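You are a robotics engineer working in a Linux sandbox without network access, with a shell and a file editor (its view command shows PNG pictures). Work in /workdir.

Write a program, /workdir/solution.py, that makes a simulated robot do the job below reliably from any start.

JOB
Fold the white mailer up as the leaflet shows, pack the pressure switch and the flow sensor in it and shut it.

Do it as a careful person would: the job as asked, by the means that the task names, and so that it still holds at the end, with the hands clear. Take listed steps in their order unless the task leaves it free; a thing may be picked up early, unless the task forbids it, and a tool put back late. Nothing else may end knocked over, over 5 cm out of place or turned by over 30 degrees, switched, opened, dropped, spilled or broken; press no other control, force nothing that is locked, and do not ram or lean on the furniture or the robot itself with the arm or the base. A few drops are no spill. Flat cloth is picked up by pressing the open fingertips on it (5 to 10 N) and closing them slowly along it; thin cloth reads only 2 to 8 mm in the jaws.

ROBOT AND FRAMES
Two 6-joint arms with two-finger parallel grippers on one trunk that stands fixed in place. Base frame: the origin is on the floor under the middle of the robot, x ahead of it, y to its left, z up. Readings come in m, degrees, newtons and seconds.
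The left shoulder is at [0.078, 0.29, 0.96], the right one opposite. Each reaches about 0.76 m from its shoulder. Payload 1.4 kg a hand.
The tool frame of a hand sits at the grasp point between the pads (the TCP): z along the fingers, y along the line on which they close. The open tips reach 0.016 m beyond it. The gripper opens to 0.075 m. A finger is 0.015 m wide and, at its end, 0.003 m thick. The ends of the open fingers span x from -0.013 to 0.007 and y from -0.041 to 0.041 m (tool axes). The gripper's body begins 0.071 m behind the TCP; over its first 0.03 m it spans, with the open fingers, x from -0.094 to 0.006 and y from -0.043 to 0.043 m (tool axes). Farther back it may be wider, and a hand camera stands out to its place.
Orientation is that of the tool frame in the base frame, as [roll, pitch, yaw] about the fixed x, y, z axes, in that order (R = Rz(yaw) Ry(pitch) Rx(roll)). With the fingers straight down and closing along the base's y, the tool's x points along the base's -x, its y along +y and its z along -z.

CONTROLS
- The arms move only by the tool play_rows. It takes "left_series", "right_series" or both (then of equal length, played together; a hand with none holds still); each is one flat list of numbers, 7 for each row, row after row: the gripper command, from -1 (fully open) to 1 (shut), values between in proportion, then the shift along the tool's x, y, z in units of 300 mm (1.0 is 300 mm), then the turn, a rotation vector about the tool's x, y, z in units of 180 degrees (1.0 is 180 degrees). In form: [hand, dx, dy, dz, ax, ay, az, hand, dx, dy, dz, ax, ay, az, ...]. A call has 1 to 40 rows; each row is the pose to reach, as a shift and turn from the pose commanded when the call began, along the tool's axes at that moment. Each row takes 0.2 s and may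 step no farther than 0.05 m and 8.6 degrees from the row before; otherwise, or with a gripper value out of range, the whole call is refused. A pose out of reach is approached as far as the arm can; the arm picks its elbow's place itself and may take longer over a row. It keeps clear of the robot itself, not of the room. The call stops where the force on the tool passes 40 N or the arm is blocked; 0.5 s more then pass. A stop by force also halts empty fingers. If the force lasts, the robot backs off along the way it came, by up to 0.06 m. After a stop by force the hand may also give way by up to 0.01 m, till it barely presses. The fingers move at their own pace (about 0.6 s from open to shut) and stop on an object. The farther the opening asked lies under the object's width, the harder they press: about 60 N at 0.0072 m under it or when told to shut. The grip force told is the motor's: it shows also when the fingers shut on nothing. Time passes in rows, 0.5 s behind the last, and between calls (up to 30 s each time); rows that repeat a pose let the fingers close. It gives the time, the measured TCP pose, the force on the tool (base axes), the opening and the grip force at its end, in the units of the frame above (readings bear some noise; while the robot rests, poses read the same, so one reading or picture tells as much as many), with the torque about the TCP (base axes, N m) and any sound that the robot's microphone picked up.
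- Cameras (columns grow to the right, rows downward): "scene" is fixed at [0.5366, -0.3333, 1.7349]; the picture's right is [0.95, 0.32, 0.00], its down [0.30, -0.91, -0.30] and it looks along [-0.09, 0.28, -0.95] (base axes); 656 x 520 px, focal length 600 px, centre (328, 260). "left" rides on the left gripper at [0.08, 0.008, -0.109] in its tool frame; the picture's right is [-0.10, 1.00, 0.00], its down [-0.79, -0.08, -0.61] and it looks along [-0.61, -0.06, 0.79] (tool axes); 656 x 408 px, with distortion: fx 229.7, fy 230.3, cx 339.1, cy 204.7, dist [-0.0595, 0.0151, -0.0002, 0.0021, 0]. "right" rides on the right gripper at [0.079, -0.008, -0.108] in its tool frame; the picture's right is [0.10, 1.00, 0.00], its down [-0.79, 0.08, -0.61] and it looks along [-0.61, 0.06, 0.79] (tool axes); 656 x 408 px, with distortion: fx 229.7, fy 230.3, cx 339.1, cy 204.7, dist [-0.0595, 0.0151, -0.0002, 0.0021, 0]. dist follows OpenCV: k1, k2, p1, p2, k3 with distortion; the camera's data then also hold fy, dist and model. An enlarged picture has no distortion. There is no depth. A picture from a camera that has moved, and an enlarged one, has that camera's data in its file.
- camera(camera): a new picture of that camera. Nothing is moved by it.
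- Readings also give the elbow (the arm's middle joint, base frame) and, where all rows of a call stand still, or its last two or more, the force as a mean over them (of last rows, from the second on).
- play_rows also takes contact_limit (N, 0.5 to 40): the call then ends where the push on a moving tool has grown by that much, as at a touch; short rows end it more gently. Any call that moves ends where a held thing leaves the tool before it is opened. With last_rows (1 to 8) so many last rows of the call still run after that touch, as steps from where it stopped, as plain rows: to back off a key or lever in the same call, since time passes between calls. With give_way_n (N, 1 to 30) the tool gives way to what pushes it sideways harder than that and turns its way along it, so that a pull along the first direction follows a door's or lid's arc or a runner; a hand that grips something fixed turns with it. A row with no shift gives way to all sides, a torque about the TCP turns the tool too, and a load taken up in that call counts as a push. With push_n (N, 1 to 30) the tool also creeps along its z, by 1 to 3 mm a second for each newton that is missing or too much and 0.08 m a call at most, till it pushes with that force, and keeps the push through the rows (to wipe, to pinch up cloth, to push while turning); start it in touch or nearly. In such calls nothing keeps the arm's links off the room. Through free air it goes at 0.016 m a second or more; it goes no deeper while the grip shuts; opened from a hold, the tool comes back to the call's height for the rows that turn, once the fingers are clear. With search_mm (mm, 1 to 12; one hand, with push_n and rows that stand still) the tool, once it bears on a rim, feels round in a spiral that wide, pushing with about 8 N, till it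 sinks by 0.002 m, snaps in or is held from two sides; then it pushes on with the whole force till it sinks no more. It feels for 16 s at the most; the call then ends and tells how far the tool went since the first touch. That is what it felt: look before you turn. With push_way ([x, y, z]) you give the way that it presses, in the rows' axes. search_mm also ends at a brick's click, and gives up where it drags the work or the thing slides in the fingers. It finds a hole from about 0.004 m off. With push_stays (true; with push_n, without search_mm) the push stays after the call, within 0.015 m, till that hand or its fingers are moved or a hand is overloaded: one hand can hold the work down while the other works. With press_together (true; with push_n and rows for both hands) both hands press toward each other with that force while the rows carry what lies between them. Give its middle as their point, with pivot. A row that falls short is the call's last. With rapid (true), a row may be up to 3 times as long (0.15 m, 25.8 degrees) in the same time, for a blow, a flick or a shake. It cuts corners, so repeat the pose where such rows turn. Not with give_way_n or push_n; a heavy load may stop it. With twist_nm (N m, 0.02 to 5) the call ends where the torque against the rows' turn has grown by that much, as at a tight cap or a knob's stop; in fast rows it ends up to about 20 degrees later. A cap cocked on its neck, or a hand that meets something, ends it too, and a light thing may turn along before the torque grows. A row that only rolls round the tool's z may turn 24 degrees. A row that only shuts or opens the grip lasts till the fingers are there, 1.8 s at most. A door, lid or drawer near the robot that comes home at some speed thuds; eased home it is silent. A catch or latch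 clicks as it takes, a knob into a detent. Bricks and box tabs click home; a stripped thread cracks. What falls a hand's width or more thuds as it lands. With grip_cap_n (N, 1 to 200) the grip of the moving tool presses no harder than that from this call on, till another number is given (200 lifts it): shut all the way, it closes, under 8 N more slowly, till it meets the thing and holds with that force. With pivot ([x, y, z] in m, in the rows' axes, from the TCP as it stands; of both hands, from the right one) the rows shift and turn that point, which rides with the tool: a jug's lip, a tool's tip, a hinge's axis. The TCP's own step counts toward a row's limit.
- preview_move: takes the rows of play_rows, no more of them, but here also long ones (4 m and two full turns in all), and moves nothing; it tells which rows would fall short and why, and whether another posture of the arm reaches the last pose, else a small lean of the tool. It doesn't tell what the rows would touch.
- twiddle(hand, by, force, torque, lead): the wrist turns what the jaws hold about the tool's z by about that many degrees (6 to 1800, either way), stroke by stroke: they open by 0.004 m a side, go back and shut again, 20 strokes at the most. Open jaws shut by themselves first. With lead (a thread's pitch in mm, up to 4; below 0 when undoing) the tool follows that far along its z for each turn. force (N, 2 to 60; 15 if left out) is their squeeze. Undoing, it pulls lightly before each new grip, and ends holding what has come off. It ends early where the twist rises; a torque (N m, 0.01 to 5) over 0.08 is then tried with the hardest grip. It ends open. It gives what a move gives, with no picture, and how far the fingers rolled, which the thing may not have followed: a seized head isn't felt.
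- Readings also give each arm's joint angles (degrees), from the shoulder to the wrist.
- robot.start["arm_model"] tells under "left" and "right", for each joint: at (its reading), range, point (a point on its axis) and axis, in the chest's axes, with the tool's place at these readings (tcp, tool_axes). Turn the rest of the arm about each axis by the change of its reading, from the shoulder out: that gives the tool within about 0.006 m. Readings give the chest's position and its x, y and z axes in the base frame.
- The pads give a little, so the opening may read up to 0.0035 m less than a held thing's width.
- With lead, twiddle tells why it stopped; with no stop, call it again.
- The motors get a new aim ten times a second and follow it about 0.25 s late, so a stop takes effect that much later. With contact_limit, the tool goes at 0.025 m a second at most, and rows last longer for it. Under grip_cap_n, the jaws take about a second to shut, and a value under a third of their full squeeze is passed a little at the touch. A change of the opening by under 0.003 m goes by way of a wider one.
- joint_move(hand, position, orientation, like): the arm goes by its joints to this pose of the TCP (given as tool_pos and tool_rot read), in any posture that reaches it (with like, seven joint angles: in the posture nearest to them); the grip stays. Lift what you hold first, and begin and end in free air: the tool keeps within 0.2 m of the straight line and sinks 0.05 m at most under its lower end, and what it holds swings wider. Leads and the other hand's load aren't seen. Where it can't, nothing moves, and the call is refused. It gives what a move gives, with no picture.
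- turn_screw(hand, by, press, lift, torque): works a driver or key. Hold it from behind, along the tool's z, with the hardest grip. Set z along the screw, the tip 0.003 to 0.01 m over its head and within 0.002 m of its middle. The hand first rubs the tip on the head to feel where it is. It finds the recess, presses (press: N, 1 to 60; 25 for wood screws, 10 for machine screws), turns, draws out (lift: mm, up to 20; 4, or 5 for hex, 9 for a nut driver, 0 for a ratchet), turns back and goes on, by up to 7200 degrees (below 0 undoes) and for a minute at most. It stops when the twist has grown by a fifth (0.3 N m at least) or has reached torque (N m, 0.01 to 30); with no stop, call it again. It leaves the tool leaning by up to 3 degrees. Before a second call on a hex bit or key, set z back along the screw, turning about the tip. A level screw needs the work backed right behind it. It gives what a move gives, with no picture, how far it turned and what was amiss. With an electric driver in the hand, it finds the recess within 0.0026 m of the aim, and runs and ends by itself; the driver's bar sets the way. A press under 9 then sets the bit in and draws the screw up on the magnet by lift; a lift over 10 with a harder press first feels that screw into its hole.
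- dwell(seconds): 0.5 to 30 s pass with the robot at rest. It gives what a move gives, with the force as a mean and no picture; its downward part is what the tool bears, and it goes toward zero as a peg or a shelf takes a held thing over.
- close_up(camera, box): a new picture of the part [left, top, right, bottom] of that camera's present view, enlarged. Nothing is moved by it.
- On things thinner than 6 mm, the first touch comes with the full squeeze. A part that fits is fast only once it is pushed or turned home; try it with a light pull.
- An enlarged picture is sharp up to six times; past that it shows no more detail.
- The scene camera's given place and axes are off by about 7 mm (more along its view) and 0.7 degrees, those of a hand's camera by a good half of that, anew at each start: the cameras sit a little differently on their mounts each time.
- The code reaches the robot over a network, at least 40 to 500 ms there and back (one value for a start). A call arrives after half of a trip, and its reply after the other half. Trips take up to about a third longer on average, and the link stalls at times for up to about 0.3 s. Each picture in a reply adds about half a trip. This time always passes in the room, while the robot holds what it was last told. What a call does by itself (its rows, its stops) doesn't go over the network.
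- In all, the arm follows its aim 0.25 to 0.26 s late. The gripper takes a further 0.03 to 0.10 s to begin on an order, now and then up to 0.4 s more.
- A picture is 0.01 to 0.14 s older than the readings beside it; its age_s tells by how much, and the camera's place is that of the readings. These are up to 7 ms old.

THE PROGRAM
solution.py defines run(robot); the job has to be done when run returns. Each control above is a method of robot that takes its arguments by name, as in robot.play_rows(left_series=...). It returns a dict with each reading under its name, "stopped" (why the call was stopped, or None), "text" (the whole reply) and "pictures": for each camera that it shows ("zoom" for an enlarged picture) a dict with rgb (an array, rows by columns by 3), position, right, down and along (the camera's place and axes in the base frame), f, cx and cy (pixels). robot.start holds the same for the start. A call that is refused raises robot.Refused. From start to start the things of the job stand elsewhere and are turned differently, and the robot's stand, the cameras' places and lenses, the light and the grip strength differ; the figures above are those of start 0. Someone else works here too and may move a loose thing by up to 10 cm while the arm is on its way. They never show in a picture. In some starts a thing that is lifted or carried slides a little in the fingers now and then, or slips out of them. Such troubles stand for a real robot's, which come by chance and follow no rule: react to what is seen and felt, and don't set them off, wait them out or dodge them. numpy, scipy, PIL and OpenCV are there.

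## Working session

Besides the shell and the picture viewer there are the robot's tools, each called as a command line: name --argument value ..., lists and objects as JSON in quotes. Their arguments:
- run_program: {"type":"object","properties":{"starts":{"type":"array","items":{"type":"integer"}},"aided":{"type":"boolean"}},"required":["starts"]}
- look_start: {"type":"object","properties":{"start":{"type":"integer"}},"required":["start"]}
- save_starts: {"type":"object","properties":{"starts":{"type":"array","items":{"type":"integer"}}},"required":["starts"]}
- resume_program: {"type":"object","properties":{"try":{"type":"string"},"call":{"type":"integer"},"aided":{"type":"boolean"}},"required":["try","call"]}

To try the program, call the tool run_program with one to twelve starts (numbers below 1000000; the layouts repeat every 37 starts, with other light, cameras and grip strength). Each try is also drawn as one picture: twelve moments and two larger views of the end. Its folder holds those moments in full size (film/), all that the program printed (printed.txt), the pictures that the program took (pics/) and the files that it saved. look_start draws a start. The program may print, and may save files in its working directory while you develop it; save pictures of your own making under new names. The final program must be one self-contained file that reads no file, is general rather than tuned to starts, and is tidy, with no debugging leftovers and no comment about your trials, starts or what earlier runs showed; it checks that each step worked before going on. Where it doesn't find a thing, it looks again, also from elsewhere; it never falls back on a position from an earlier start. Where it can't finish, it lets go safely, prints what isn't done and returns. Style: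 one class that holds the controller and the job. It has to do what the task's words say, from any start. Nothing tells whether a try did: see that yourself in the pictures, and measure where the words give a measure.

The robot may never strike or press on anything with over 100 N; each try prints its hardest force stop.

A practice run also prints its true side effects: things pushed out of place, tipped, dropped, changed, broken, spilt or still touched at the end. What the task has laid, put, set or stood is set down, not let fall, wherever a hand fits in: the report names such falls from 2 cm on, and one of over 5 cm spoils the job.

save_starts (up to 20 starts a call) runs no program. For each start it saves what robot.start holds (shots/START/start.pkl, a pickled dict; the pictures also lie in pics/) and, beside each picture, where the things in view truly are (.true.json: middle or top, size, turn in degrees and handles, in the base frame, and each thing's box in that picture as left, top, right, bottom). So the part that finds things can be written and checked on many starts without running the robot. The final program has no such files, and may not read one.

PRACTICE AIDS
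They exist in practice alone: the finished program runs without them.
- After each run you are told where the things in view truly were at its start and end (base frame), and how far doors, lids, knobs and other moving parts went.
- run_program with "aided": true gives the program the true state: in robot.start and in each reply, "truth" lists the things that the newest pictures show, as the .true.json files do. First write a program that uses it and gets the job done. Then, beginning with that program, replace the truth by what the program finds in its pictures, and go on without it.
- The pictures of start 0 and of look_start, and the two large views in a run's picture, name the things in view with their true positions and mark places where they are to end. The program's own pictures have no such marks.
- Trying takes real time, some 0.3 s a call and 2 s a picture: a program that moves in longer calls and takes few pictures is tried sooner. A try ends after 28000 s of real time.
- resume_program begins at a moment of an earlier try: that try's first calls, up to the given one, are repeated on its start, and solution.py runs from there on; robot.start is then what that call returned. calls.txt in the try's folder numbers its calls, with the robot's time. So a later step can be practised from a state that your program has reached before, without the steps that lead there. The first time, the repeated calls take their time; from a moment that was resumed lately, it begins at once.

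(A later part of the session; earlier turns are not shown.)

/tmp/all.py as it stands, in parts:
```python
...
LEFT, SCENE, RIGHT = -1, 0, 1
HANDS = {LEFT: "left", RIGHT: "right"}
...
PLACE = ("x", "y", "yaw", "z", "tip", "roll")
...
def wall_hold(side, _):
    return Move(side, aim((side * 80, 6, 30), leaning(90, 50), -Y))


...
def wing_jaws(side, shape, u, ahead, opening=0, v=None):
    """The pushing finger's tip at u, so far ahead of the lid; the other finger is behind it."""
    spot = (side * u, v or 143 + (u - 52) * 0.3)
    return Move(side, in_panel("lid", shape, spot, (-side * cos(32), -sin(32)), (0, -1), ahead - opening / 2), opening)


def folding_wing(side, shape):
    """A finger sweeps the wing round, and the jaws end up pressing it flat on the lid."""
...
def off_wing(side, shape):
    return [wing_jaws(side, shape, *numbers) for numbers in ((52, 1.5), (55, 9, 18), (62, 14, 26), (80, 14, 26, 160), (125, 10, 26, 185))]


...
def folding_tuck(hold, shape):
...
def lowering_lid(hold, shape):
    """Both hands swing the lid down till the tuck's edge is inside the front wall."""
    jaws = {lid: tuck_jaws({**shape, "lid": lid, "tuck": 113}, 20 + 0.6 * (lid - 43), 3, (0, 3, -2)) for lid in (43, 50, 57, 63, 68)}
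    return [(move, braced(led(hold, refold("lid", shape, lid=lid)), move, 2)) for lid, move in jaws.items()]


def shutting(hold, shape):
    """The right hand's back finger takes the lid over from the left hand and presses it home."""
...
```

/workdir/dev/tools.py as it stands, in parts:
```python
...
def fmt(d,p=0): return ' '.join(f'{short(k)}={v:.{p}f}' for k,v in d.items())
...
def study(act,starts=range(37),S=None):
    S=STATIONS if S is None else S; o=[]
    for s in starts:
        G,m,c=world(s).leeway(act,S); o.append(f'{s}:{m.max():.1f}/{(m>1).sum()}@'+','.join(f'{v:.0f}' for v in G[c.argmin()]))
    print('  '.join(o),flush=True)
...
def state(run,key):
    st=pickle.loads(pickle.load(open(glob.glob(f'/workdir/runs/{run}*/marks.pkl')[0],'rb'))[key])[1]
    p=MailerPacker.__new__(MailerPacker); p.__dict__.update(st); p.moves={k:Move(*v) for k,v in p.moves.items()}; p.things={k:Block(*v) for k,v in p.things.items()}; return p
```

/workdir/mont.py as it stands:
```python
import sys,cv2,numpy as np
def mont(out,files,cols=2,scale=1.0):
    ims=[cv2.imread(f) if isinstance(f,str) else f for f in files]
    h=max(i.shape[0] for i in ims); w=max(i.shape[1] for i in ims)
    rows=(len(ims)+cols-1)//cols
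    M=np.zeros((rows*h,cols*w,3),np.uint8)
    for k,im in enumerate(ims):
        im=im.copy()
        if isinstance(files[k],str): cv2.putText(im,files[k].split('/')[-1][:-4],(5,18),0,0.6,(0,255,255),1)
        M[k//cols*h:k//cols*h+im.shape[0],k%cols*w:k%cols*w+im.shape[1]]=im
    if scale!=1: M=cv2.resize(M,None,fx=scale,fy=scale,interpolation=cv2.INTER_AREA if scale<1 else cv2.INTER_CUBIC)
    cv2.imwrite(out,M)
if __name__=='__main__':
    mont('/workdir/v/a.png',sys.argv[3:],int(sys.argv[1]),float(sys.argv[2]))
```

```bash
cd /workdir; cat src/g_job.py
```

```text
    # ------------------------------------------------------------ getting the mailer in hand and in place

    def approach(self, act, **doubts):
        """Travels to an act's first move and looks from there, till the mailer is found where it was thought to be."""
        for _ in range(3):
            self.travel(placed(self.frame, act[0]))
            if self.look(act[0].side, **doubts) < 14:
                return
            require(self.fits_here(act) > -0.4, "the mailer has been moved")
        raise Snag("the mailer does not stay in its place")

    def slide(self, goal):
        """Slides the flat blank by one stroke toward a goal."""
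        detours = self.place + self.chance.random((400, 1)) * (goal - self.place) + self.chance.normal(size=(400, 3)) * (45, 45, 15)
        corners, lack = route(self.place, goal, lambda places: self.mailer_room(frames_at(places), self.shape), 25, np.array([6, 6, 2]), detours)
        way = next((corner for corner in corners[1:] if norm((corner - self.place) * (1, 1, 3)) > 20), goal) - self.place
        way /= max(1, abs(way[2]) / 55, norm(way[:2]) / 220)
        spots = [spot for spot in SPOTS if spot[1] < 50 or self.shape.get("back", 0) < 12]
        pairs = [pair for pair in itertools.permutations(spots, 2) if 150 < norm(pair[0] - pair[1]) < 260]
        for end in self.place + np.outer((1, 0.5, 0.25), way):
            act = min((sliding(self.place, end, pair) for pair in pairs), key=lambda act: self.leeway(act, end[None])[2][0])
            if self.leeway(act, end[None])[1][0] > 0.3:
                break
        else:
            raise Snag("there is no room to slide the blank")
        self.gather(act[1])
        if self.look(*HANDS) < 14:
            self.perform(act, end)
            self.look(*HANDS, doubt=14)

    def slide_for(self, act):
        """Slides the flat blank till there is room for an act."""
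        for attempt in range(9):
            goal, leeway = self.station(act)
            if self.fits_here(act) > min(leeway - 0.2, 0.9) - 0.1 * attempt:
                return
            self.slide(goal)
        raise Snag("the blank could not be slid to where there is room")

    def take(self, side, hold):
        """Pinches the card, and then lets the other hand go."""
        self.approach(taking(hold(side, self.shape), 75, 38))
        self.holders.add(side)
        self.perform(taking(hold(side, self.shape), 75, 38))
        require(0.8 < self.opening(side) < 11, "the jaws missed the card")
        self.leave(-side)

    def leave(self, side):
        if side in self.holders:
            self.holders.remove(side)
            self.perform(leaving(self.hold(side), 75, 32))

    def bring(self, act):
        """The holding hand takes the mailer to where there is room for an act."""
        (side,) = self.holders
        hold = self.hold(side)
        if self.fits_here([{}, hold] + act) < 1.2:
            goal, leeway = self.station(carrying(hold) + act)
            require(leeway > -0.4, "there is no room to work")
            self.park(-side)
            self.perform(carrying(hold), goal)

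    def get_hold(self, side, hold):
        """Gets the mailer into a hand; if it is out of that hand's reach, the other one brings it."""
        def act(side, hold):
            return taking(hold(side, self.shape), 75, 38)

        if side in self.holders and apart(self.hold(side).hand, hold(side, self.shape).hand)[0] < 25:
            return
        if not self.holders and self.fits_here(act(side, hold)) < 0.3:
            self.take(*max(self.holds(), key=lambda option: self.fits_here(act(*option))))
        if -side in self.holders:
            self.bring(act(side, hold))
        elif self.fits_here(act(side, hold)) < 0.3:
            self.bring(act(side, hold))
        self.leave(side)
        self.take(side, hold)

    def holds(self):
        """The holds that the mailer offers as it is."""
        offered = {lid_hold: self.shape.get("back", 0) > 30, front_hold: self.shape.get("front", 0) > 60}
        return [(side, hold) for side in HANDS for hold in offered if offered[hold]]

    # ------------------------------------------------------------ the job

    def crease_walls(self):
        """Pries the front wall up, gets a finger under it, and creases the back wall by raising the floor."""
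        self.slide_for(FIRST_FOLDS)
        self.gather((PRY_DOWN[0], UNDER_FRONT[0]))
        self.approach(FIRST_FOLDS[1:])
        self.perform(PRY_DOWN + UNDER_FRONT[:2])
        self.perform(PRY_UP, grip=14)
        self.perform(UNDER_FRONT[2:], grip=14)
        self.perform(PRY_OFF)
        self.begin(PIN_BACK)
        self.perform(RAISE_FLOOR)
        self.perform(PIN_BACK[:0:-1] + LAY_FLOOR)
        self.look(RIGHT, unsure=["front", "back"])
        require(self.shape["back"] > 22, "the walls did not come up")

    def fold_front(self):
        self.perform(overfolding(self.shape["front"]) + PIN_FLOOR[::-1])
        self.look(*HANDS, unsure=["front"])
        require(self.shape["front"] > 58, "the front wall does not stand")

    def fold_back(self):
        self.get_hold(LEFT, ear_hold)
        self.park(RIGHT)
        act = raising_back(self.shape["back"])
        self.perform(act, self.station(act + leaving(act[-2], 75, 32) + taking(lid_hold(LEFT, act[-1]), 75, 38))[0])
        self.leave(LEFT)
        self.look(LEFT, doubt=12, unsure=["back"])
        require(self.shape["back"] > 55, "the back wall does not stand")

    def steady(self, side, act, back):
        """Holds the mailer by its lid where there is room for the other hand's act."""
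        self.get_hold(side, lid_hold)
        self.bring([steadying(side, back)] + act)
        self.perform([steadying(side, self.shape["back"]), steadying(side, back), {"back": back, "lid": 0}])
        self.approach(act)

    def fold_ears(self, side):
        ears = [("back ear", side), ("front ear", side)]
        self.steady(-side, folding_ears(side, {**self.shape, "back": 80}), 80)
        act = folding_ears(side, self.shape)
        for part in (act[:13], act[13:29], act[29:]):
            self.perform(part)
        self.look(side, unsure=ears)
        require(all(self.shape[ear] > 45 for ear in ears), "an ear does not stay in")

    def crease_side(self, side):
        self.steady(-side, creasing_side(side, steadying(-side, 80)), 80)
        act = creasing_side(side, self.hold(-side))
        for part in (act[:8], act[8:19], act[19:]):
            self.perform(part)
        self.look(side, unsure=[("outer", side)])
        require(self.shape["outer", side] > 30, "the side wall did not come up")

    def square_up(self, side):
        """Gets both ears of a side into that hand's jaws, with the front and back walls upright."""
        def turning():
            return taking(slant_front_hold(-side, self.shape), 75, 38) + squaring_front(-side, self.shape["front"])

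        self.steady(-side, pinching_ears(side) + turning(), 84)
        self.perform(pinching_ears(side))
        require(0.8 < self.opening(side) < 5, "the jaws missed the ears")
        self.holders.add(side)
        self.perform([self.hold(side)] * 2, grip=4)
        self.leave(-side)
        self.approach(turning(), unsure=["front"])
        self.perform(turning())
        self.perform(easing_walls(self.hold(side)), grip=5)
        self.perform([self.hold(side)] * 3)
        self.perform(leaving(slant_front_hold(-side, self.shape), 75, 32))
        self.look(-side, unsure=["front", "back"])
        require(min(self.shape["front"], self.shape["back"]) > 84, "the walls do not stay upright")

    def lock_side(self, side):
        self.bring(standing_side(side) + rolling(side) + clamping(side))
        self.perform([led(self.hold(-side), press=8)])
        self.approach(standing_side(side))
        clicks = self.clicks
        self.perform(standing_side(side) + rolling(side))
        for press, grip in itertools.product((21, 25, 28), (200, 12, 7.5, 4)):
            if self.clicks == clicks:
                self.perform(clamping(side) * (grip == 200) + locking(side, press), grip=grip)
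        self.perform(locking(side, 0), grip=12)
        self.perform(off_side(side) + [{("outer", side): 90, ("top", side): 80, ("inner", side): 100}])
        require(self.clicks > clicks, "the tab did not click home")

    def first_side(self):
        self.square_up(LEFT)
        self.lock_side(RIGHT)

    def second_side(self):
        self.take(RIGHT, wall_hold)
        self.lock_side(LEFT)

    def spot(self, item, camera, reach):
        """Seeks an item with a camera, within reach of where it was last seen; notes where it is and tells whether it was found."""
        near = self.things.get(item, self.things[TRAY]).frame[:3, 3] * (1, 1, 0)
        roughly = find_block(self.shot(camera).view, item, near, reach)
        for guess in ([roughly.frame[:3, 3] * (1, 1, 0)] if roughly else []) + [near]:
            foot = 4.0 if block_room(self.things[TRAY], guess) < 5 else 0.0
            block = find_block(self.shot(camera, guess + CORNERS * (75, 75, 25)).view, item, guess, 70, foot)
            if block:
                self.things[item] = block
                return True
        return False

    def grasp_for(self, item):
        leeway = self.hand_leeway(self.things[item].frame @ GRASPS.hand, 55, item)
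        best = np.argmin(GRASPS.awkward + 30 * np.maximum(0.7 - leeway, 0) ** 2)
        require(leeway[best] > 0, f"the {item} cannot be grasped where it lies")
        return Grasp(*(column[best] for column in GRASPS))

    def pick(self, item):
        """Looks at an item from just above, till it is found where it was thought to be, and lifts it."""
        for attempt in range(4):
            block, grasp = self.things[item], self.grasp_for(item)
            act = picking(block.frame @ grasp.hand, grasp.opening)
            if attempt and apart(act[0].hand, self.moves[RIGHT].hand)[0] < 25:
                self.go(act)
                require(self.opening(RIGHT) > 14, f"the jaws missed the {item}")
                return grasp
            self.travel(act[0]._replace(opening=JAWS))
            require(self.spot(item, RIGHT, 130), f"the {item} is gone from its place")
        raise Snag(f"the {item} does not stay in its place")

    def lay_handy(self, item, grasp):
        """Lays a held item on the bench where it can be grasped well."""
        block = self.things.pop(item)
        spots = grid(block.frame[:3, 3], 340, 20)
        room = np.min([self.things_room(spots[:, None]), self.bench_room(spots) + 20, cKDTree(card_points(self.shape)).query(spots)[0]], 0)
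        frames = (pose(spots[room > min(60, room.max() - 5), None]) @ turn(Z, range(0, 360, 20))).reshape(-1, 4, 4)
        leeway = np.min([self.hand_leeway(frames @ hand, 60, item) for hand in (grasp.hand, GRASPS.hand[0])], 0)
        frame = frames[np.argmax(np.minimum(leeway, 2) - apart(frames, block.frame)[0] / 300)]
        self.things[item] = block._replace(frame=frame)
        act = picking(frame @ grasp.hand, grasp.opening)[::-1]
        self.travel(act[0])
        self.go(act[3:8] + act[7:])

    def steps(self):
        return [("find the mailer", self.survey),
                ("make room", lambda: self.slide_for(FIRST_FOLDS)),
                ("crease the walls", self.crease_walls),
                ("fold the front wall up", self.fold_front),
                ("fold the back wall up", self.fold_back),
                ("fold the right ears in", lambda: self.fold_ears(RIGHT)),
                ("raise the right wall", lambda: self.crease_side(RIGHT)),
                ("fold the left ears in", lambda: self.fold_ears(LEFT)),
                ("raise the left wall", lambda: self.crease_side(LEFT)),
                ("roll and lock the right wall", self.first_side),
                ("roll and lock the left wall", self.second_side),
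                ]

    def let_go(self):
        pass

    def do_job(self):
        steps = self.steps()
        for number, (words, step) in enumerate(steps):
            for _ in range(4):
                try:
                    step()
                    break
                except Snag as snag:
                    print(f"Trying to {words}: {snag}.")
                    self.let_go()
            else:
                print("Not done: " + "; ".join(words for words, _ in steps[number:]) + ".")
                return
        print("The mailer is folded, packed and shut.")


def run(robot):
    MailerPacker(robot).do_job()
```

```bash
cd /workdir; cat src/a_geo.py; cat src/e_plan.py
```

```text
"""Folds the white mailer, packs the pressure switch and the flow sensor in it and shuts it.

Lengths are in mm and angles in degrees. The world frame is the robot's base frame raised to the bench top.
The mailer's frame lies on the bench under the middle of its floor: u to its right, v toward its lid, z up.
"""
import contextlib
import itertools
import re
from collections import namedtuple

import cv2
import numpy as np
from scipy.ndimage import gaussian_filter1d, map_coordinates
from scipy.optimize import least_squares
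from scipy.spatial import ConvexHull, cKDTree
from scipy.spatial.transform import Rotation

inv, norm = np.linalg.inv, np.linalg.norm
X, Y, Z = np.eye(3)
LEFT, SCENE, RIGHT = -1, 0, 1
HANDS = {LEFT: "left", RIGHT: "right"}
CAMERAS = {**HANDS, SCENE: "scene"}


# ---------------------------------------------------------------- poses

def cos(degrees):
    return np.cos(np.radians(degrees))


def sin(degrees):
    return np.sin(np.radians(degrees))


def atan(y, x):
    return np.degrees(np.arctan2(y, x))


def wrap(degrees):
    return (degrees + 180) % 360 - 180


def unit(v):
    v = np.asarray(v, float)
    return v / np.maximum(norm(v, axis=-1, keepdims=True), 1e-12)


def pose(position=(0, 0, 0), rotation=np.eye(3)):
    position, rotation = np.asarray(position), np.asarray(rotation)
    out = np.zeros(np.broadcast_shapes(position.shape[:-1], rotation.shape[:-2]) + (4, 4))
    out[..., :3, :3], out[..., :3, 3], out[..., 3, 3] = rotation, position, 1
    return out


def turn(axis, degrees, about=(0, 0, 0)):
    """The motion that turns round an axis through a point; degrees may be an array."""
    a, b, c = axis
    cross = np.array([[0, -c, b], [c, 0, -a], [-b, a, 0]])
    degrees = np.asarray(degrees, float)[..., None, None]
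    rotation = np.eye(3) + sin(degrees) * cross + (1 - cos(degrees)) * (cross @ cross)
    return pose(about - rotation @ about, rotation)


def lying(x, y, yaw):
    return pose((x, y, 0)) @ turn(Z, yaw)


def yaw_of(frame):
    return atan(frame[1, 0], frame[0, 0])


def nudge(six):
    """A small motion from three shifts and a rotation vector."""
    return pose(six[:3], Rotation.from_rotvec(six[3:6], degrees=True).as_matrix())


def carry(frame, points):
    """Points given in a frame (or in each of a stack of frames), in the frame's parent."""
    points = np.asarray(points, float)
    if points.ndim == 1:
        return frame[..., :3, :3] @ points + frame[..., :3, 3]
    return points @ np.swapaxes(frame[..., :3, :3], -1, -2) + frame[..., None, :3, 3]


def aim(tip, along, camera_side):
    """The hand's pose with its fingertips at a point, its fingers along a direction and its camera to one side."""
    z = unit(along)
    x = unit(camera_side - z * (z @ camera_side))
    return pose(tip, np.column_stack([x, np.cross(z, x), z]))


def leaning(heading, lean):
    """The direction that leans from straight down toward a heading."""
    return np.array([cos(heading) * sin(lean), sin(heading) * sin(lean), -cos(lean)])


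def apart(a, b):
    """Distance and angle between poses."""
    trace = (a[..., :3, :3] * b[..., :3, :3]).sum((-1, -2))
    return norm(a[..., :3, 3] - b[..., :3, 3], axis=-1), np.degrees(np.arccos(np.clip((trace - 1) / 2, -1, 1)))


def between(a, b, shares):
    shares = np.asarray(shares)[:, None]
    twist = Rotation.from_matrix(a[:3, :3].T @ b[:3, :3]).as_rotvec()
    return pose(a[:3, 3] + shares * (b[:3, 3] - a[:3, 3]), a[:3, :3] @ Rotation.from_rotvec(shares * twist).as_matrix())


# ---------------------------------------------------------------- the arms
# A hand's pose is that of its tool frame moved out to the fingertips.

BENCH = 740.0
TIP = 16.0
JAWS = 75.0
SHOULDER_X, SHOULDER_Y, SHOULDER_Z = 60.0, 300.0, 960.0 - BENCH
UPPER_ARM, FOREARM, FOREARM_RISE, WRIST, PALM, PALM_OFFSET = 264.0, 245.0, 60.0, 74.0, 166.3 + TIP, 43.9
JOINT_RANGE = np.array([[-148, 173], [-88, 118], [2, 175], [-88, 88], [2, 178], [-118, 118]], float)
JOINT_ZERO = np.array([0, 0, 90, 0, 90, 0], float)
JOINT_STIFFNESS = np.array([330, 330, 330, 15, 16, 11]) * 1e3 * np.pi / 180
PARKED = np.array([-25, -15, 125, 60, 90, 0], float)


def chain(side, joints):
    """The hand's pose, and a point and the direction of each joint's axis, for one or many sets of joint angles."""
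    top = SHOULDER_Z + UPPER_ARM + FOREARM_RISE
    points = np.array([[0, 0, SHOULDER_Z], [20, 0, SHOULDER_Z], [20, 0, SHOULDER_Z + UPPER_ARM], [20 + FOREARM, 0, top],
                       [20 + FOREARM + WRIST, 0, top], [55 + FOREARM + WRIST, 0, top]]) + (SHOULDER_X, -side * SHOULDER_Y, 0)
    axes = np.array([side * Z, Y, Y, Y, -side * Z, side * X])
    link, moved_points, moved_axes = np.eye(4), [], []
    for point, axis, angle in zip(points, axes, np.moveaxis(joints - JOINT_ZERO, -1, 0)):
        link = link @ turn(axis, angle, point)
        moved_points.append(carry(link, point))
        moved_axes.append(link[..., :3, :3] @ axis)
    hand = link @ pose(points[4] + (PALM, 0, -PALM_OFFSET), np.column_stack([-Z, Y, X]))
    return hand, np.stack(moved_points, -2), np.stack(moved_axes, -2)


def solve(side, hand):
    """Joint angles for one or many poses of the hand. Out of reach, the elbow's angle falls below its range."""
    wrist = carry(hand, (-PALM_OFFSET, 0, -PALM)) - (SHOULDER_X, -side * SHOULDER_Y, SHOULDER_Z)
    pan = atan(wrist[..., 1], wrist[..., 0])
    local = turn(Z, -pan) @ hand
    pitch = atan(-local[..., 2, 2], local[..., 0, 2])
    swing = np.degrees(np.arcsin(np.clip(local[..., 1, 2], -1, 1)))
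    roll = atan(local[..., 1, 0], local[..., 1, 1])
    out = norm(wrist[..., :2], axis=-1) - 20 - WRIST * cos(pitch)
    up = wrist[..., 2] + WRIST * sin(pitch)
    lower = np.hypot(FOREARM, FOREARM_RISE)
    stretch = (out ** 2 + up ** 2 - UPPER_ARM ** 2 - lower ** 2) / (2 * UPPER_ARM * lower)
    bend = np.degrees(np.arccos(np.clip(stretch, -1, 1)))
    shoulder = atan(out, up) - atan(lower * sin(bend), UPPER_ARM + lower * cos(bend))
    elbow = bend + atan(FOREARM_RISE, FOREARM)
    return np.stack([side * pan, shoulder, np.where(stretch < 1, elbow, 100 * (1 - stretch)),
                     pitch - shoulder - elbow + 90, 90 - side * swing, side * roll], -1)


# What the readings don't tell of an arm: six joint offsets, its camera's seat (shift, turn) and its shoulder's shift.
# Of the scene camera: its seat.
ARM_SPREAD = np.array([.3, .3, .3, 3, 3, 3, 3, 3, 3, .3, .3, .3, 4, 4, 10])
FAULT_SPREAD = {LEFT: ARM_SPREAD, RIGHT: ARM_SPREAD, SCENE: np.array([7, 7, 15, .6, .6, .6])}
SHOULDER_PITCH = 1.2


def sag(side, joints):
    """How far the joints stand beyond their readings under the weight of the wrist and the hand."""
    hand, points, axes = chain(side, joints)
    masses = np.stack([points[..., 4, :], points[..., 5, :], carry(hand, (-44, 0, -111))], -2)
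    levers = np.einsum("m,...jmi->...ji", (0.47, 0.4, 0.7), masses[..., None, :, :] - points[..., None, :])
    moments = (np.cross(levers, -9.81e-3 * Z) * axes).sum(-1)
    return moments * (0, 0, 0, 0.48, 1.25, 0) + (0, SHOULDER_PITCH, 0, 0, 0, 0)


def shoulder_seat(faults):
    return pose(faults[12:]) @ turn(Y, -SHOULDER_PITCH, (SHOULDER_X, 0, SHOULDER_Z - 41))


def true_hand(side, joints, faults):
    """Where the hand is when its joints read so."""
    return shoulder_seat(faults) @ chain(side, joints + faults[:6] + sag(side, joints))[0]


def true_joints(side, hand, faults):
    """What the joints read when the hand is there."""
    joints = solve(side, inv(shoulder_seat(faults)) @ hand) - faults[:6]
    return joints - sag(side, joints - sag(side, joints))


def strain(side, joints, pushes):
    """How far the soft joints must be led on for the fingertips to exert these forces and moments (N, N mm)."""
    hand, points, axes = chain(side, joints)
    levers = np.concatenate([np.cross(axes, hand[..., None, :3, 3] - points), axes], -1)
    return (levers @ pushes[..., None])[..., 0] / JOINT_STIFFNESS


def beads(a, b, radius, count):
    return np.column_stack([np.linspace(a, b, count), np.full(count, radius)])


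FINGER_BALLS = np.vstack([[(0, 0, -5, 7), (-4, 0, -16, 10), (-6, 0, -29, 12), (-8, 3, -45, 15), (-10, 9, -62, 17), (-10, 13, -78, 17)],
                          beads((-20, 0, -36), (-84, 4, -74), 12, 5), beads((-32, 6, -66), (-58, 6, -78), 16, 2)])
PALM_BALLS = np.vstack([beads((x, -33, -95), (x, 33, -95), 12, 5) for x in (-86, -65, -44, -24, -4)]
                       + [beads((-44, 0, -126), (-44, 0, -186), 30, 4), beads((-20, 0, -142), (70, 0, -142), 8, 7),
                          [(86, 0, -138, 20)]])
FINGERS = 2 * len(FINGER_BALLS)
BALL_RADII = np.r_[FINGER_BALLS[:, 3], FINGER_BALLS[:, 3], PALM_BALLS[:, 3], [30] * 6, [35] * 10, [40] * 4]


def hull(side, joints, opening=0):
    """Middles of the balls (of BALL_RADII) that stand for an arm's bulk; the fingers come first."""
    hand, points, axes = chain(side, joints)
    shoulder, elbow, wrist, swivel = (points[..., i, :] for i in (1, 2, 3, 4))
    motor, across = -side * axes[..., 4, :], axes[..., 3, :]
    rods = ((swivel + 30 * motor, swivel + 75 * motor, 3), (swivel + 50 * motor, wrist, 3),
            (wrist - 15 * across, wrist + 15 * across, 2), (wrist, elbow, 8), ((shoulder + elbow) / 2, elbow, 4))
    finger = FINGER_BALLS[:, :3] + np.asarray(opening)[..., None, None] / 2 * Y
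    return np.concatenate([carry(hand, part) for part in (finger, finger * (1, -1, 1), PALM_BALLS[:, :3])]
                          + [np.linspace(a, b, n, axis=-2) for a, b, n in rods], -2)


def joint_room(joints):
    """Degrees left to the nearest end of a joint's range; a nearly straight elbow counts as an end."""
    return np.minimum(joints - JOINT_RANGE[:, 0] - (0, 0, 22, 0, 10, 0), JOINT_RANGE[:, 1] - joints - (0, 0, 10, 0, 10, 0))


# ---------------------------------------------------------------- the mailer
# A shape is a dict: where the floor lies (the keys of PLACE) and each panel's angle at its crease. What is left out is 0.

Panel = namedtuple("Panel", "parent hinge axis outline")
CARD = 3.0


def cut_panels():
    """The blank as it lies flat. Panels that come in pairs are named (kind, side)."""
    def both(half):
        return half + [(-u, v) for u, v in half[::-1] if u]

    ear = [(80, 54.7), (123, 54.7), (126.8, 58.8), (126.8, 88.6), (102, 103.2), (80, 104.8)]
    cut = {"floor": (None, (0, 0), X, both([(83.3, -51.5), (83.3, 51.5)])),
           "front": ("floor", (0, -51.5), -X, both([(0, -95.6), (5.5, -97), (9.3, -101), (10.9, -106.6), (80, -106.6), (80, -51.5)])),
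           "back": ("floor", (0, 51.5), X, both([(80, 51.5), (80, 106.6)])),
           "lid": ("back", (0, 106.6), X, both([(72.1, 106.6), (72.1, 206.1)])),
           "tuck": ("lid", (0, 206.1), X, both([(67, 206.1), (67, 235), (65.5, 242.3), (61.3, 248.5), (55, 252.7), (48, 254.2)]))}
    for side in HANDS:
        pairs = {"front ear": ("front", [(u, -v) for u, v in ear[::-1]]),
                 "back ear": ("back", ear),
                 "outer": ("floor", [(83.3, -51.5), (88, -53.1), (138.4, -53.1), (138.4, 53.1), (88, 53.1), (83.3, 51.5)]),
                 "top": (("outer", side), [(138.4, -49), (145.1, -48.7), (145.1, 48.7), (138.4, 49)]),
                 "inner": (("top", side), [(145.1, -48.7), (197.3, -45.8), (197.3, -9.8), (200.3, -7.8), (200.3, 7.8),
                                           (197.3, 9.8), (197.3, 45.8), (145.1, 48.7)]),
                 "wing": ("lid", [(72.1, 108.8), (79, 110), (87, 114), (95, 120.5), (103, 129.5), (110, 139.5),
                                  (117.3, 151.3), (117.3, 183.3), (72.1, 199)])}
        for kind, (parent, outline) in pairs.items():
            cut[kind, side] = (parent, (side * outline[0][0], 0), -side * Y, [(side * u, v) for u, v in outline][::side])
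    return {name: Panel(parent, np.r_[hinge, CARD / 2], axis, np.column_stack([outline, np.full(len(outline), CARD / 2)]))
            for name, (parent, hinge, axis, outline) in cut.items()}


PANELS = cut_panels()
NAMES = list(PANELS)
PLACE = ("x", "y", "yaw", "z", "tip", "roll")


def folded(name, shape):
    """The motion that takes a panel from the flat blank to where the creases' angles put it."""
    panel = PANELS[name]
    if panel.parent is None:
        return np.eye(4)
    return folded(panel.parent, shape) @ turn(panel.axis, shape.get(name, 0), panel.hinge)


def floor_frame(shape):
    x, y, yaw, z, tip, roll = (shape.get(key, 0) for key in PLACE)
    return pose(z * Z) @ lying(x, y, yaw) @ turn(X, tip, PANELS["back"].hinge) @ turn(Y, roll)


def panel_frames(shape):
    frames = {"floor": floor_frame(shape)}
    for name in NAMES[1:]:
        parent, hinge, axis, _ = PANELS[name]
        frames[name] = frames[parent] @ turn(axis, shape[name], hinge) if shape.get(name) else frames[parent]
    return np.array(list(frames.values()))


def on_panels(frames, panels, points, is_point=1):
    """Points (or directions) of the flat blank, each moved with the panel of that number."""
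    return np.einsum("nij,nj->ni", frames[panels, :3, :3], points) + is_point * frames[panels, :3, 3]


def panel_chart():
    chart = np.full((2400, 2400), -1, np.int16)
    for number, panel in enumerate(PANELS.values()):
        cv2.fillPoly(chart, [np.round(panel.outline[:, 1::-1] * 4 + 1200).astype(np.int32)], number)
    return chart


PANEL_CHART = panel_chart()


def panel_at(points):
    """The number of the panel at points of the flat blank, or -1."""
    cells = np.clip(points[..., :2] * 4 + 1200.5, 0, 2399).astype(int)
    return PANEL_CHART[cells[..., 0], cells[..., 1]]


def rim_samples(step=5.0):
    """Points along all cuts and creases: place, outward direction, panel, and the panel beyond the crease or -1."""
    samples = []
    for number, panel in enumerate(PANELS.values()):
        for a, b in zip(panel.outline, np.roll(panel.outline, -1, 0)):
            count, outward = int(round(norm(b - a) / step)), np.cross(unit(b - a), Z)
            for point in a + np.outer(np.arange(count) + 0.5, b - a) / count:
                beyond = panel_at(point + 0.6 * outward)
                if beyond < number:
                    samples.append((point, outward, number, beyond))
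    return [np.array(column) for column in zip(*samples)]


RIM, RIM_OUTWARD, RIM_PANEL, RIM_BEYOND = rim_samples()
SHEET = np.array([p for p in itertools.product(np.arange(-196, 200, 8.), np.arange(-104, 254, 8.), [CARD / 2])
                  if panel_at(np.array(p)) >= 0])


def card_points(shape):
    """Points all over the mailer."""
    return on_panels(panel_frames(shape), np.r_[RIM_PANEL, panel_at(SHEET)], np.vstack([RIM, SHEET]))


# ---------------------------------------------------------------- where there is room to work

TRUNK = Block(pose((0, 0, 785 - BENCH)), (320, 760, 71), 0)
STATIONS = np.array(list(itertools.product(range(270, 600, 10), range(-200, 310, 12), range(-150, 20, 4))), float)


def block_room(block, points):
    """Distance of points from a block; below 0 inside."""
    into = inv(block.frame @ pose(block.size[2] / 2 * Z))
    beyond = np.abs(into[:3, :3] @ points.reshape(-1, 3).T + into[:3, 3:]) - np.array(block.size)[:, None] / 2
    return (norm(np.maximum(beyond, 0), axis=0) + np.minimum(beyond.max(0), 0)).reshape(points.shape[:-1])


def arms_room(balls, others):
    squares = (balls ** 2).sum(-1)[..., None] + (others ** 2).sum(-1)[..., None, :] - 2 * balls @ np.swapaxes(others, -1, -2)
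    return (np.sqrt(np.abs(squares)) - BALL_RADII - BALL_RADII[:, None]).min((-1, -2))


def frames_at(places):
    return pose(places * (1, 1, 0)) @ turn(Z, places[:, 2])


def line(start, end, step):
    return np.linspace(start, end, int(np.abs((end - start) / step).max()) + 2)


def route(start, goal, room, wanted, step, detours):
    """The corners of a way from start to goal that keeps the wanted room (less near its ends), by up to two detours; and what it lacks."""
    ends = room(np.array([start, goal]))

    def lack(a, b):
        points = line(a, b, step)
        near_ends = [have - 2 + np.abs((points - end) / step).max(1) for end, have in zip((start, goal), ends)]
        return max(0, (np.minimum(wanted, np.minimum(*near_ends)) - room(points)).max())

    best = (lack(start, goal), [start, goal])
    tried = []
    for via in sorted(detours, key=lambda via: norm((via - start) / step) + norm((via - goal) / step)):
        if not best[0] or len(tried) > 60:
            break
        if room(via[None])[0] >= min(wanted, *ends):
            tried.append((via, lack(start, via), lack(via, goal)))
            best = min(best, (max(tried[-1][1:]), [start, via, goal]), key=lambda way: way[0])
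    firsts, seconds = (sorted(tried, key=lambda entry: entry[leg])[:10] for leg in (1, 2))
    for (a, first, _), (b, _, last) in itertools.product(firsts, seconds):
        if max(first, last) < best[0]:
            best = min(best, (max(first, last, lack(a, b)), [start, a, b, goal]), key=lambda way: way[0])
    return best[::-1]
```

```bash
cd /workdir; cat dev/tools.py dev/wrap.py build.py o.sh dev/sub.py; cat x.py
```

```text
import glob,json,pickle,sys,time,os
os.environ["OMP_NUM_THREADS"]=os.environ["OPENBLAS_NUM_THREADS"]="1"
open('/tmp/all.py','w').write(''.join(open(f).read() for f in sorted(glob.glob('/workdir/src/*.py')))); exec(compile(open('/tmp/all.py').read(),'/tmp/all.py','exec'))
np.set_printoptions(precision=1,suppress=True,linewidth=220)
sys.path.insert(0,'/workdir')
from mont import mont
TRUE={'front':'front wall','back':'back wall','lid':'lid','tuck':'tuck flap'}
for _s,_n in HANDS.items(): TRUE.update({('front ear',_s):_n+' front ear',('back ear',_s):_n+' back ear',('outer',_s):_n+' outer wall',('top',_s):_n+' wall top',('inner',_s):_n+' inner wall',('wing',_s):_n+' lid wing'})
def short(k): return k if isinstance(k,str) else {'front ear':'fe','back ear':'be','outer':'out','inner':'in'}.get(k[0],k[0])+'LR'[k[1]>0]
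def fmt(d,p=0): return ' '.join(f'{short(k)}={v:.{p}f}' for k,v in d.items())
def load(f):
    p=json.load(open(f[:-3]+'json')); p['rgb']=cv2.imread(f)[:,:,::-1].copy(); return p
def read_pose(r,s): return pose(1e3*np.array(r[HANDS[s]+'_tool_pos'])-BENCH*Z,Rotation.from_euler('xyz',r[HANDS[s]+'_tool_rot'],degrees=True).as_matrix())@pose(TIP*Z)
def arm_balls(r,faults):
    return np.vstack([np.c_[hull(s,solve(s,true_hand(s,solve(s,read_pose(r,s)),faults[s])),r[HANDS[s]+'_opening']*1e3),BALL_RADII] for s in HANDS])
def draw(view,shape,k=1,balls=False):
    im=cv2.resize(view.rgb[:,:,::-1],None,fx=k,fy=k); e=visible_edges(view,shape); m=matches([view],shape)[0]
    for p,a in zip(e.pixel,m): cv2.circle(im,tuple((((p+.5)*k-.5)*16).astype(int)),16,(0,255,0) if a>.4 else (0,0,255),-1,16,4)
    if balls:
        for b in view.balls:
            d=b[:3]-view.pose[:3,3]; A=aim(b[:3],d,np.array([.3,.5,.7])); t=np.arange(0,360,20); P=pixels(view,carry(A,np.c_[cos(t),sin(t),0*t]*b[3]))
            if P.min()>-5e3: cv2.polylines(im,[(P*k).astype('i4')],True,(255,200,0),1)
    return im
def world(s):
    """a packer with the true layout of start s"""
    L=pickle.load(open('/workdir/v/layouts.pkl','rb'))[s]; F,T,cam=pickle.load(open(f'/workdir/v/leaf{s}.pkl','rb'))
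    if s==22: F=lying(500,380,-47)
    if s==17: T=lying(500,-70,-50)
    p=MailerPacker.__new__(MailerPacker); p.faults={k:np.zeros(15) for k in HANDS}; p.L=L
    p.things={'leaflet':Block(F@turn(X,60)@pose((0,151,-100)),(420,302,100),0),TRAY:Block(T@pose(-3*Z),(190,125,14),0)}
    for k in(SWITCH,SENSOR):
        if k.split()[1] in L: p.things[k]=Block(pose(4*Z)@lying(*L[k.split()[1]]),BLOCKS[k],0)
    p.shape=dict(zip(PLACE,L['mailer']))
    p.bench=ConvexHull(np.vstack([card_points(p.shape),carry(F,SHEET_CORNERS),carry(T,CORNERS*BLOCKS[TRAY])])[:,:2]).equations
    return p
def study(act,starts=range(37),S=None):
    S=STATIONS if S is None else S; o=[]
    for s in starts:
        G,m,c=world(s).leeway(act,S); o.append(f'{s}:{m.max():.1f}/{(m>1).sum()}@'+','.join(f'{v:.0f}' for v in G[c.argmin()]))
    print('  '.join(o),flush=True)
def why(p,act,place,lim=1.5):
    F=lying(*place); A={}; W={}
    def rec(k,v,i):
        if v<W.get(k,(lim,))[0]: W[k]=(round(float(v),1),i)
    sh={}
    for i,b in enumerate(act):
        if isinstance(b,float): F=lying(*(p.place+b*(place-p.place))); continue
        if isinstance(b,dict): sh.update(b); rec('card',p.mailer_room(F[None],sh)[0]/12,i); continue
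        for m in moves_of(b):
            q=true_joints(m.side,F@m.hand,p.faults[m.side]); n='LR'[m.side>0]
            for j,v in enumerate(joint_room(q)): rec(f'{n}j{j+1}'+'-+'[int(q[j]>JOINT_RANGE[j].mean())],v/6,i)
            A[m.side]=hull(m.side,solve(m.side,F@m.hand),m.opening)
            for k,B in dict(p.things,trunk=TRUNK).items(): rec(n+k,((block_room(B,A[m.side])-BALL_RADII).min()-4)/10,i)
            rec(n+'table',(A[m.side][FINGERS:,2]-BALL_RADII[FINGERS:]).min()/5,i)
        if len(A)==2: rec('arms',(arms_room(A[-1],A[1])-4)/10,i)
    rec('bench',(p.bench_room(carry(F,PANELS["floor"].outline)).min()+25)/12,0)
    print(place,W)
def clear(act,shape,name=''):
    """least room of palm/camera balls from the card and bench, and of fingers from the bench"""
    shape=dict(shape); o=[]
    for i,b in enumerate(act):
        if isinstance(b,dict): shape.update(b)
        elif not isinstance(b,float):
            T=cKDTree(card_points(shape))
            for m in moves_of(b):
                B=carry(m.hand,PALM_BALLS[:,:3]); d=T.query(B)[0]-PALM_BALLS[:,3]-1.5; f=FINGER_BALLS[:,:3]+m.opening/2*Y; f=carry(m.hand,np.vstack([f[1:],f[1:]*(1,-1,1)]))
                o.append((d.min(),(B[:,2]-PALM_BALLS[:,3]).min(),(f[:,2]-np.tile(FINGER_BALLS[1:,3],2)).min(),i))
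    o=np.array(o); print(name,*[f'{n} {o[:,k].min():.0f}@{o[o[:,k].argmin(),3]:.0f}' for k,n in enumerate(('card','bench','fingers'))])
def state(run,key):
    st=pickle.loads(pickle.load(open(glob.glob(f'/workdir/runs/{run}*/marks.pkl')[0],'rb'))[key])[1]
    p=MailerPacker.__new__(MailerPacker); p.__dict__.update(st); p.moves={k:Move(*v) for k,v in p.moves.items()}; p.things={k:Block(*v) for k,v in p.things.items()}; return p

# ---- development wrapper
import pickle,base64,zlib,sys,time,traceback
def run(robot):
    out=open('out.txt','w'); say=lambda *a:print(*a,file=out,flush=True)
    TRUE={'front':'front wall','back':'back wall','lid':'lid','tuck':'tuck flap'}
    for s,n in HANDS.items(): TRUE.update({('front ear',s):n+' front ear',('back ear',s):n+' back ear',('outer',s):n+' outer wall',('top',s):n+' wall top',('inner',s):n+' inner wall',('wing',s):n+' lid wing'})
    short=lambda k:k if isinstance(k,str) else {'front ear':'fe','back ear':'be','outer':'out','inner':'in'}.get(k[0],k[0])+'LR'[k[1]>0]
    D=dict(n=0,ang={},said={},W=None,box=None,items={}); marks={}; looks=[]; states=pickle.loads(zlib.decompress(base64.b64decode(STATES)))
    class Spy:
        Refused=robot.Refused; start=robot.start
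        def __getattr__(s,name):
            def call(**k):
                r=getattr(robot,name)(**k); D['n']+=1; th={t['name']:t for t in r.get('truth') or []}
                D['ang'].update({k:th['white mailer '+n]['now'] for k,n in TRUE.items() if 'white mailer '+n in th})
                if th: D['fresh']={k for k,n in TRUE.items() if 'white mailer '+n in th}
                if 'white mailer' in th: D['box']=th['white mailer']
                D['items'].update({k:th[k] for k in ITEMS if k in th})
                for k in r:
                    if 'reach' in k or 'heard' in k or (k=='stopped' and r[k]): say('   !',D['n'],k[:12],str(r[k])[:60])
                return r
            return call
    p=MailerPacker(Spy()); first=0
    if states:
        key=lambda r:np.r_[r['left_tool_pos'],r['right_tool_pos'],r['time_s']/100]
        first,st,D,scene=min(states,key=lambda s:norm(key(s[1]['reading'])-key(robot.start))); st.pop('reading')
        p.__dict__.update(st); p.moves={k:Move(*v) for k,v in p.moves.items()}; p.things={k:Block(*v) for k,v in p.things.items()}
        Spy.start={'pictures':{'scene':dict(scene,rgb=np.zeros((520,656,3),'u1'))}}
    def truebox():
        m=D['box']
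        if m is None: return None
        B=lying(m['centre'][0]*1e3,m['centre'][1]*1e3,m['yaw'])
        if D['W'] is None: D['W']=p.frame@inv(B)
        return D['W']@B
    def status(sides=()):
        t=''; B=truebox(); f=sys._getframe(2)
        while f.f_code.co_name in('perform','begin','look','travel','park','<listcomp>','w'): f=f.f_back
        for s in sides:
            e=carry(inv(p.frame),p.hand(s)[:3,3]); c=carry(inv(p.frame),p.moves[s].hand[:3,3]); t+=' %s(%.0f %.0f %.0f)%+.0f%+.0f%+.0f o%.1f F%.0f'%('LR'[s>0],*c,*(e-c),p.opening(s),norm(p.reading[HANDS[s]+'_ft_force']))
        if B is not None:
            E=inv(p.frame)@B; k=(round(E[0,3]),round(E[1,3]),round(yaw_of(E)),round(D['box']['tilt']))
            if k!=D.get('k'): t+=' box%s'%(k,)
            D['k']=k
        for k,v in D['ang'].items():
            if abs(v-D['said'].get(k,0))>=2: t+=f' {short(k)}={v:.0f}'; D['said'][k]=v
        t+=''.join(f' {k}?' for k in ('front','back') if k not in D.get('fresh',[k]))
        return f"{D['n']} {f.f_code.co_name}:"+t
    def spy(name,after):
        real=getattr(p,name)
        def w(*a,**k):
            r=real(*a,**k); after(r,*a,**k); mark(None); return r
        setattr(p,name,w)
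    spy('perform',lambda r,act,*a,**k:say(status(sorted({m.side for b in act if not isinstance(b,(dict,float)) for m in moves_of(b)}))))
    spy('station',lambda r,*a,**k:say('   station %.0f,%.0f,%.0f %.1f from %.0f,%.0f,%.0f'%(*r[0],r[1],*p.place)))
    spy('calibrate',lambda r,shots:len(r)%4==1 and say('   cal',r.round(1),*[p.faults[s][[3,4,5,14]].round(1) for s in HANDS]))
    real=p.make_out; realfit=fit; last={}
    def spyfit(*a):
        last['s']=realfit(*a); last['n']=last.get('n',0)+1; return last['s']
    globals()['fit']=spyfit
    def w(views,doubt,unsure):
        L=dict(n=D['n'],views=[(cv2.imencode('.png',v.rgb)[1],)+tuple(v)[2:] for v in views],before=dict(p.shape),doubt=doubt,unsure=unsure); looks.append(L); last['n']=0
        try: return real(views,doubt,unsure)
        finally:
            B=truebox(); L['after']=dict(p.shape)
            if B is not None: L['true']=dict(D['ang'],x=B[0,3],y=B[1,3],yaw=yaw_of(B))
            t=status()
            if 'slide' not in t or last['n']>2: say(t,'LOOK %.2f/%.0f%s'%(last['s'].agreement,last['s'].count,'*'*(last['n']>2)),*[f"{short(k)}~{p.shape.get(k,0):.0f}"+(f"({D['ang'][k]:.0f})" if k in D.get('fresh',()) else '') for k in NAMES if abs(p.shape.get(k,0)-D['ang'].get(k,L['before'].get(k,0)))>3.5])
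    spy('look',lambda *a,**k:0)
    p.make_out=w; p.say=say; p.D=D
    steps=p.steps()
    def mark(i):
        st={k:v for k,v in p.__dict__.items() if not callable(v) and k not in('robot','D')}
        st.update(reading={k:v for k,v in p.reading.items() if k not in('pictures','truth')},moves={k:tuple(v) for k,v in p.moves.items()},things={k:tuple(v) for k,v in p.things.items()})
        b=pickle.dumps((i or 0,st,D,{k:v for k,v in Spy.start['pictures']['scene'].items() if k!='rgb'}))
        if i is None: marks[f"c{D['n']}"]=b
        else: marks.setdefault(i,b)
    snags=[]
    def wrapped(i,words,step):
        def w():
            mark(i); say(f"== {i} {words} t={p.reading['time_s']:.0f} cpu={time.process_time():.0f}")
            try: step()
            except Snag as e:
                say(status(HANDS),'SNAG',str(e)[:70],[f.name for f in traceback.extract_tb(e.__traceback__) if f.name not in('w','require')]); snags.append(e)
                if len(snags)>SNAGS: raise SystemExit
                raise
            mark(i+1)
        return words,w
    p.steps=lambda:[wrapped(i,*s) for i,s in enumerate(steps)][first:LAST+1]
    try: exec(SNIP,{**globals(),'p':p,'say':say}) if SNIP else p.do_job()
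    except Snag as e: say(status(HANDS),'SNAG',e)
    except SystemExit: pass
    except Exception: say(traceback.format_exc()[-500:])
    finally: say(f"== end t={p.reading['time_s']:.0f} cpu={time.process_time():.0f}"); pickle.dump(marks,open('marks.pkl','wb')); pickle.dump(looks,open('looks.pkl','wb'))
"""build.py final | build.py LAST SNAGS [STEP run...] | build.py snippet.py run:call..."""
import sys,glob,pickle,base64,zlib
src=''.join(open(f).read() for f in sorted(glob.glob('/workdir/src/*.py'))); a=sys.argv[1:]; S=[]; snip=''
def marks(r): return [(d.split('/')[-1],pickle.load(open(d+'/marks.pkl','rb'))) for d in sorted(glob.glob(f'/workdir/runs/{r}' if '_' in r else f'/workdir/runs/{r}_*'))]
if a[0].endswith('.py'):
    snip=open(a[0]).read(); compile(snip,'snip','exec')
    for r,c in (x.split(':') for x in a[1:]): S.append(pickle.loads(marks(r)[0][1]['c'+c]))
    a=[0,0]
if a[0]!='final':
    for r in a[3:]:
        for d,M in marks(r):
            if int(a[2]) in M: S.append(pickle.loads(M[int(a[2])])); print(d,'call',S[-1][2]['n'],end='; ')
    src+=open('/workdir/dev/wrap.py').read()+f"SNIP={snip!r}\nLAST={a[0]}\nSNAGS={a[1]}\nSTATES={base64.b64encode(zlib.compress(pickle.dumps(S)))!r}\n"
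compile(src,'solution.py','exec'); open('/workdir/solution.py','w').write(src)
for r in "$@"; do for f in /workdir/runs/${r}*/out.txt; do echo "#" $(basename $(dirname $f)); grep -v "  cal" $f; done; done
def sub(f,a,b):
    f=f if '/' in f else __import__('glob').glob(f'/workdir/src/{f}_*.py')[0]
    s=open(f).read(); assert s.count(a)==1,(f,a,s.count(a)); open(f,'w').write(s.replace(a,b))
def redef(f,name,text):
    """replace a def (function or method) by new text"""
    import re
    f=__import__('glob').glob(f'/workdir/src/{f}_*.py')[0]; s=open(f).read()
    m=re.search(r'^( *)def '+name+r'\(.*\n(?:\n*\1 .*\n)*',s,re.M); assert m,name
    open(f,'w').write(s[:m.start()]+text.lstrip('\n')+(s[m.end():] if text else s[m.end():].lstrip('\n')))
if not p.things: p.survey(); p.look()
real=p.spot
def tr(item):
    t=p.D['items'][item]; return p.D['W']@lying(t['centre'][0]*1e3,t['centre'][1]*1e3,t['yaw']),t
def spot(item,cam,reach):
    ok=real(item,cam,reach); T,t=tr(item)
    if ok: b=p.things[item]; E=inv(T)@b.frame; say(p.D['n'],' spot',item[-6:],cam,E[:3,3].round(),round((yaw_of(E)+90)%180-90),b.size[1],'%.1f'%b.misfit)
    else: say(p.D['n'],' spot none',item)
    return ok
p.spot=spot
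def rep(item,w):
    p.shot(RIGHT); T,t=tr(item); H=inv(T)@p.hand(RIGHT); say(p.D['n'],w,'o%.1f'%p.opening(RIGHT),'tilt',t['tilt'],'z',t['centre'][2],'tip',H[:3,3].round(),'skew %.0f'%((atan(H[1,1],H[0,1]))%180-90))
for item in ITEMS: p.spot(item,SCENE,200)
for item in sorted(ITEMS,key=lambda k:norm(p.things[k].frame[:2,3]-(60,-300))):
    try:
        g=p.pick(item); rep(item,'picked awk %.1f lean %d'%(g.awkward,g.lean))
        p.lay_handy(item,g); say('   laid',p.things[item].frame[:2,3].round()); p.spot(item,RIGHT,100)
    except Snag as e: say(p.D['n'],'SNAG',e)
```

```bash
cd /workdir; sh o.sh 089 | tail -12; cat > /tmp/s.py <<'E'
exec(open('dev/tools.py').read())
p=state('089','c211'); print(fmt(p.shape))
box={k:v for k,v in p.shape.items() if k not in PLACE}; box.update(back=90,front=90,lid=-5,tuck=0)
R,L=folding_wing(RIGHT,box),folding_wing(LEFT,box)
low={**box,'lid':44}
both=[tuple(wing_jaws(s,{**box,'lid':a},52,1.5) for s in HANDS) for a in (10,25,44)]
hold=wing_jaws(LEFT,low,52,1.5)
A=[box,wall_hold(LEFT,0)]+R
B=[box,R[-1]]+L+both+off_wing(RIGHT,low)
C=[low,hold]+folding_tuck(hold,low)+lowering_lid(hold,low)+shutting(wing_jaws(LEFT,{**low,'lid':68},52,1.5),{**low,'lid':68})
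for n,a in (('A',A),('B',B),('C',C),('BC',B+C)):
    print(n,end=' '); study(a,[3,4,9,17,23,25,30,35])
E
time python3 /tmp/s.py
```

```text
201 lock_side: L(-69 -3 55)+0-1+0 o48.0 F4 outL=90 topL=67 inL=12 front? back?
202 lock_side: L(-73 -3 29)+1+1+3 o27.8 F4 box(2, 0, 0, 0) topL=98 inL=52 back?
   ! 203 left hand ou row 8 (row 8: the arm would meet the other arm; short by 0.0
203 lock_side: L(-80 -3 33)+0-3-1 o8.4 F6 box(1, -1, 0, 0) topL=72 inL=108 back?
204 lock_side: L(-80 -3 33)+0-2-1 o9.1 F8 back?
205 lock_side: L(-80 -3 33)-0-2-2 o9.4 F7 topL=78 inL=102 back?
206 lock_side: L(-80 -3 33)-0-2-2 o9.4 F7 back?
207 lock_side: L(-80 -3 33)-0-2-2 o9.4 F7 back?
208 lock_side: L(-80 -3 33)+1+2+5 o9.4 F4 box(1, 0, 0, 1) back?
209 lock_side: L(-80 -33 90)+4+8+9 o30.5 F2 box(1, 0, 0, 0) back?
211 lock_side: box(-1, -1, 1, 0) back? LOOK 0.91/521 feL~82(89) beL~84 topL~90(78) inL~90(101) feR~84(89) beR~86(90)
== end t=454 cpu=4
x=398 y=-47 yaw=-88 z=0 back=90 tip=0 front=87 lid=-6 beR=86 feR=84 outR=91 topR=80 inR=100 beL=84 feL=82 outL=89 topL=90 inL=90
A 3:7.2/665@510,76,-126  4:6.5/524@460,172,-126  9:6.4/572@420,244,-134  17:4.9/434@410,208,-134  23:7.9/607@490,196,-126  25:5.3/506@430,172,-126  30:8.4/625@510,184,-126  35:8.7/658@520,172,-126
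B 3:3.3/212@430,4,-86  4:2.3/50@420,112,-82  9:2.2/59@430,124,-78  17:1.6/9@400,124,-82  23:2.3/65@430,136,-78  25:1.7/12@420,112,-74  30:2.6/47@450,100,-82  35:2.9/56@460,88,-82
C 3:0.8/0@440,-104,-110  4:0.8/0@450,124,-90  9:0.8/0@400,16,-106  17:0.8/0@320,-32,-118  23:0.8/0@500,76,-90  25:0.8/0@370,-20,-110  30:0.8/0@490,76,-94  35:0.8/0@500,52,-94
BC 3:0.8/0@460,-104,-94  4:0.1/0@420,64,-94  9:0.2/0@460,112,-86  17:-0.3/0@430,-44,-98  23:0.8/0@490,64,-86  25:-0.1/0@490,-68,-90  30:0.8/0@490,64,-86  35:0.8/0@500,40,-86
real	0m25.219s
user	0m20.178s
sys	0m5.001s
```

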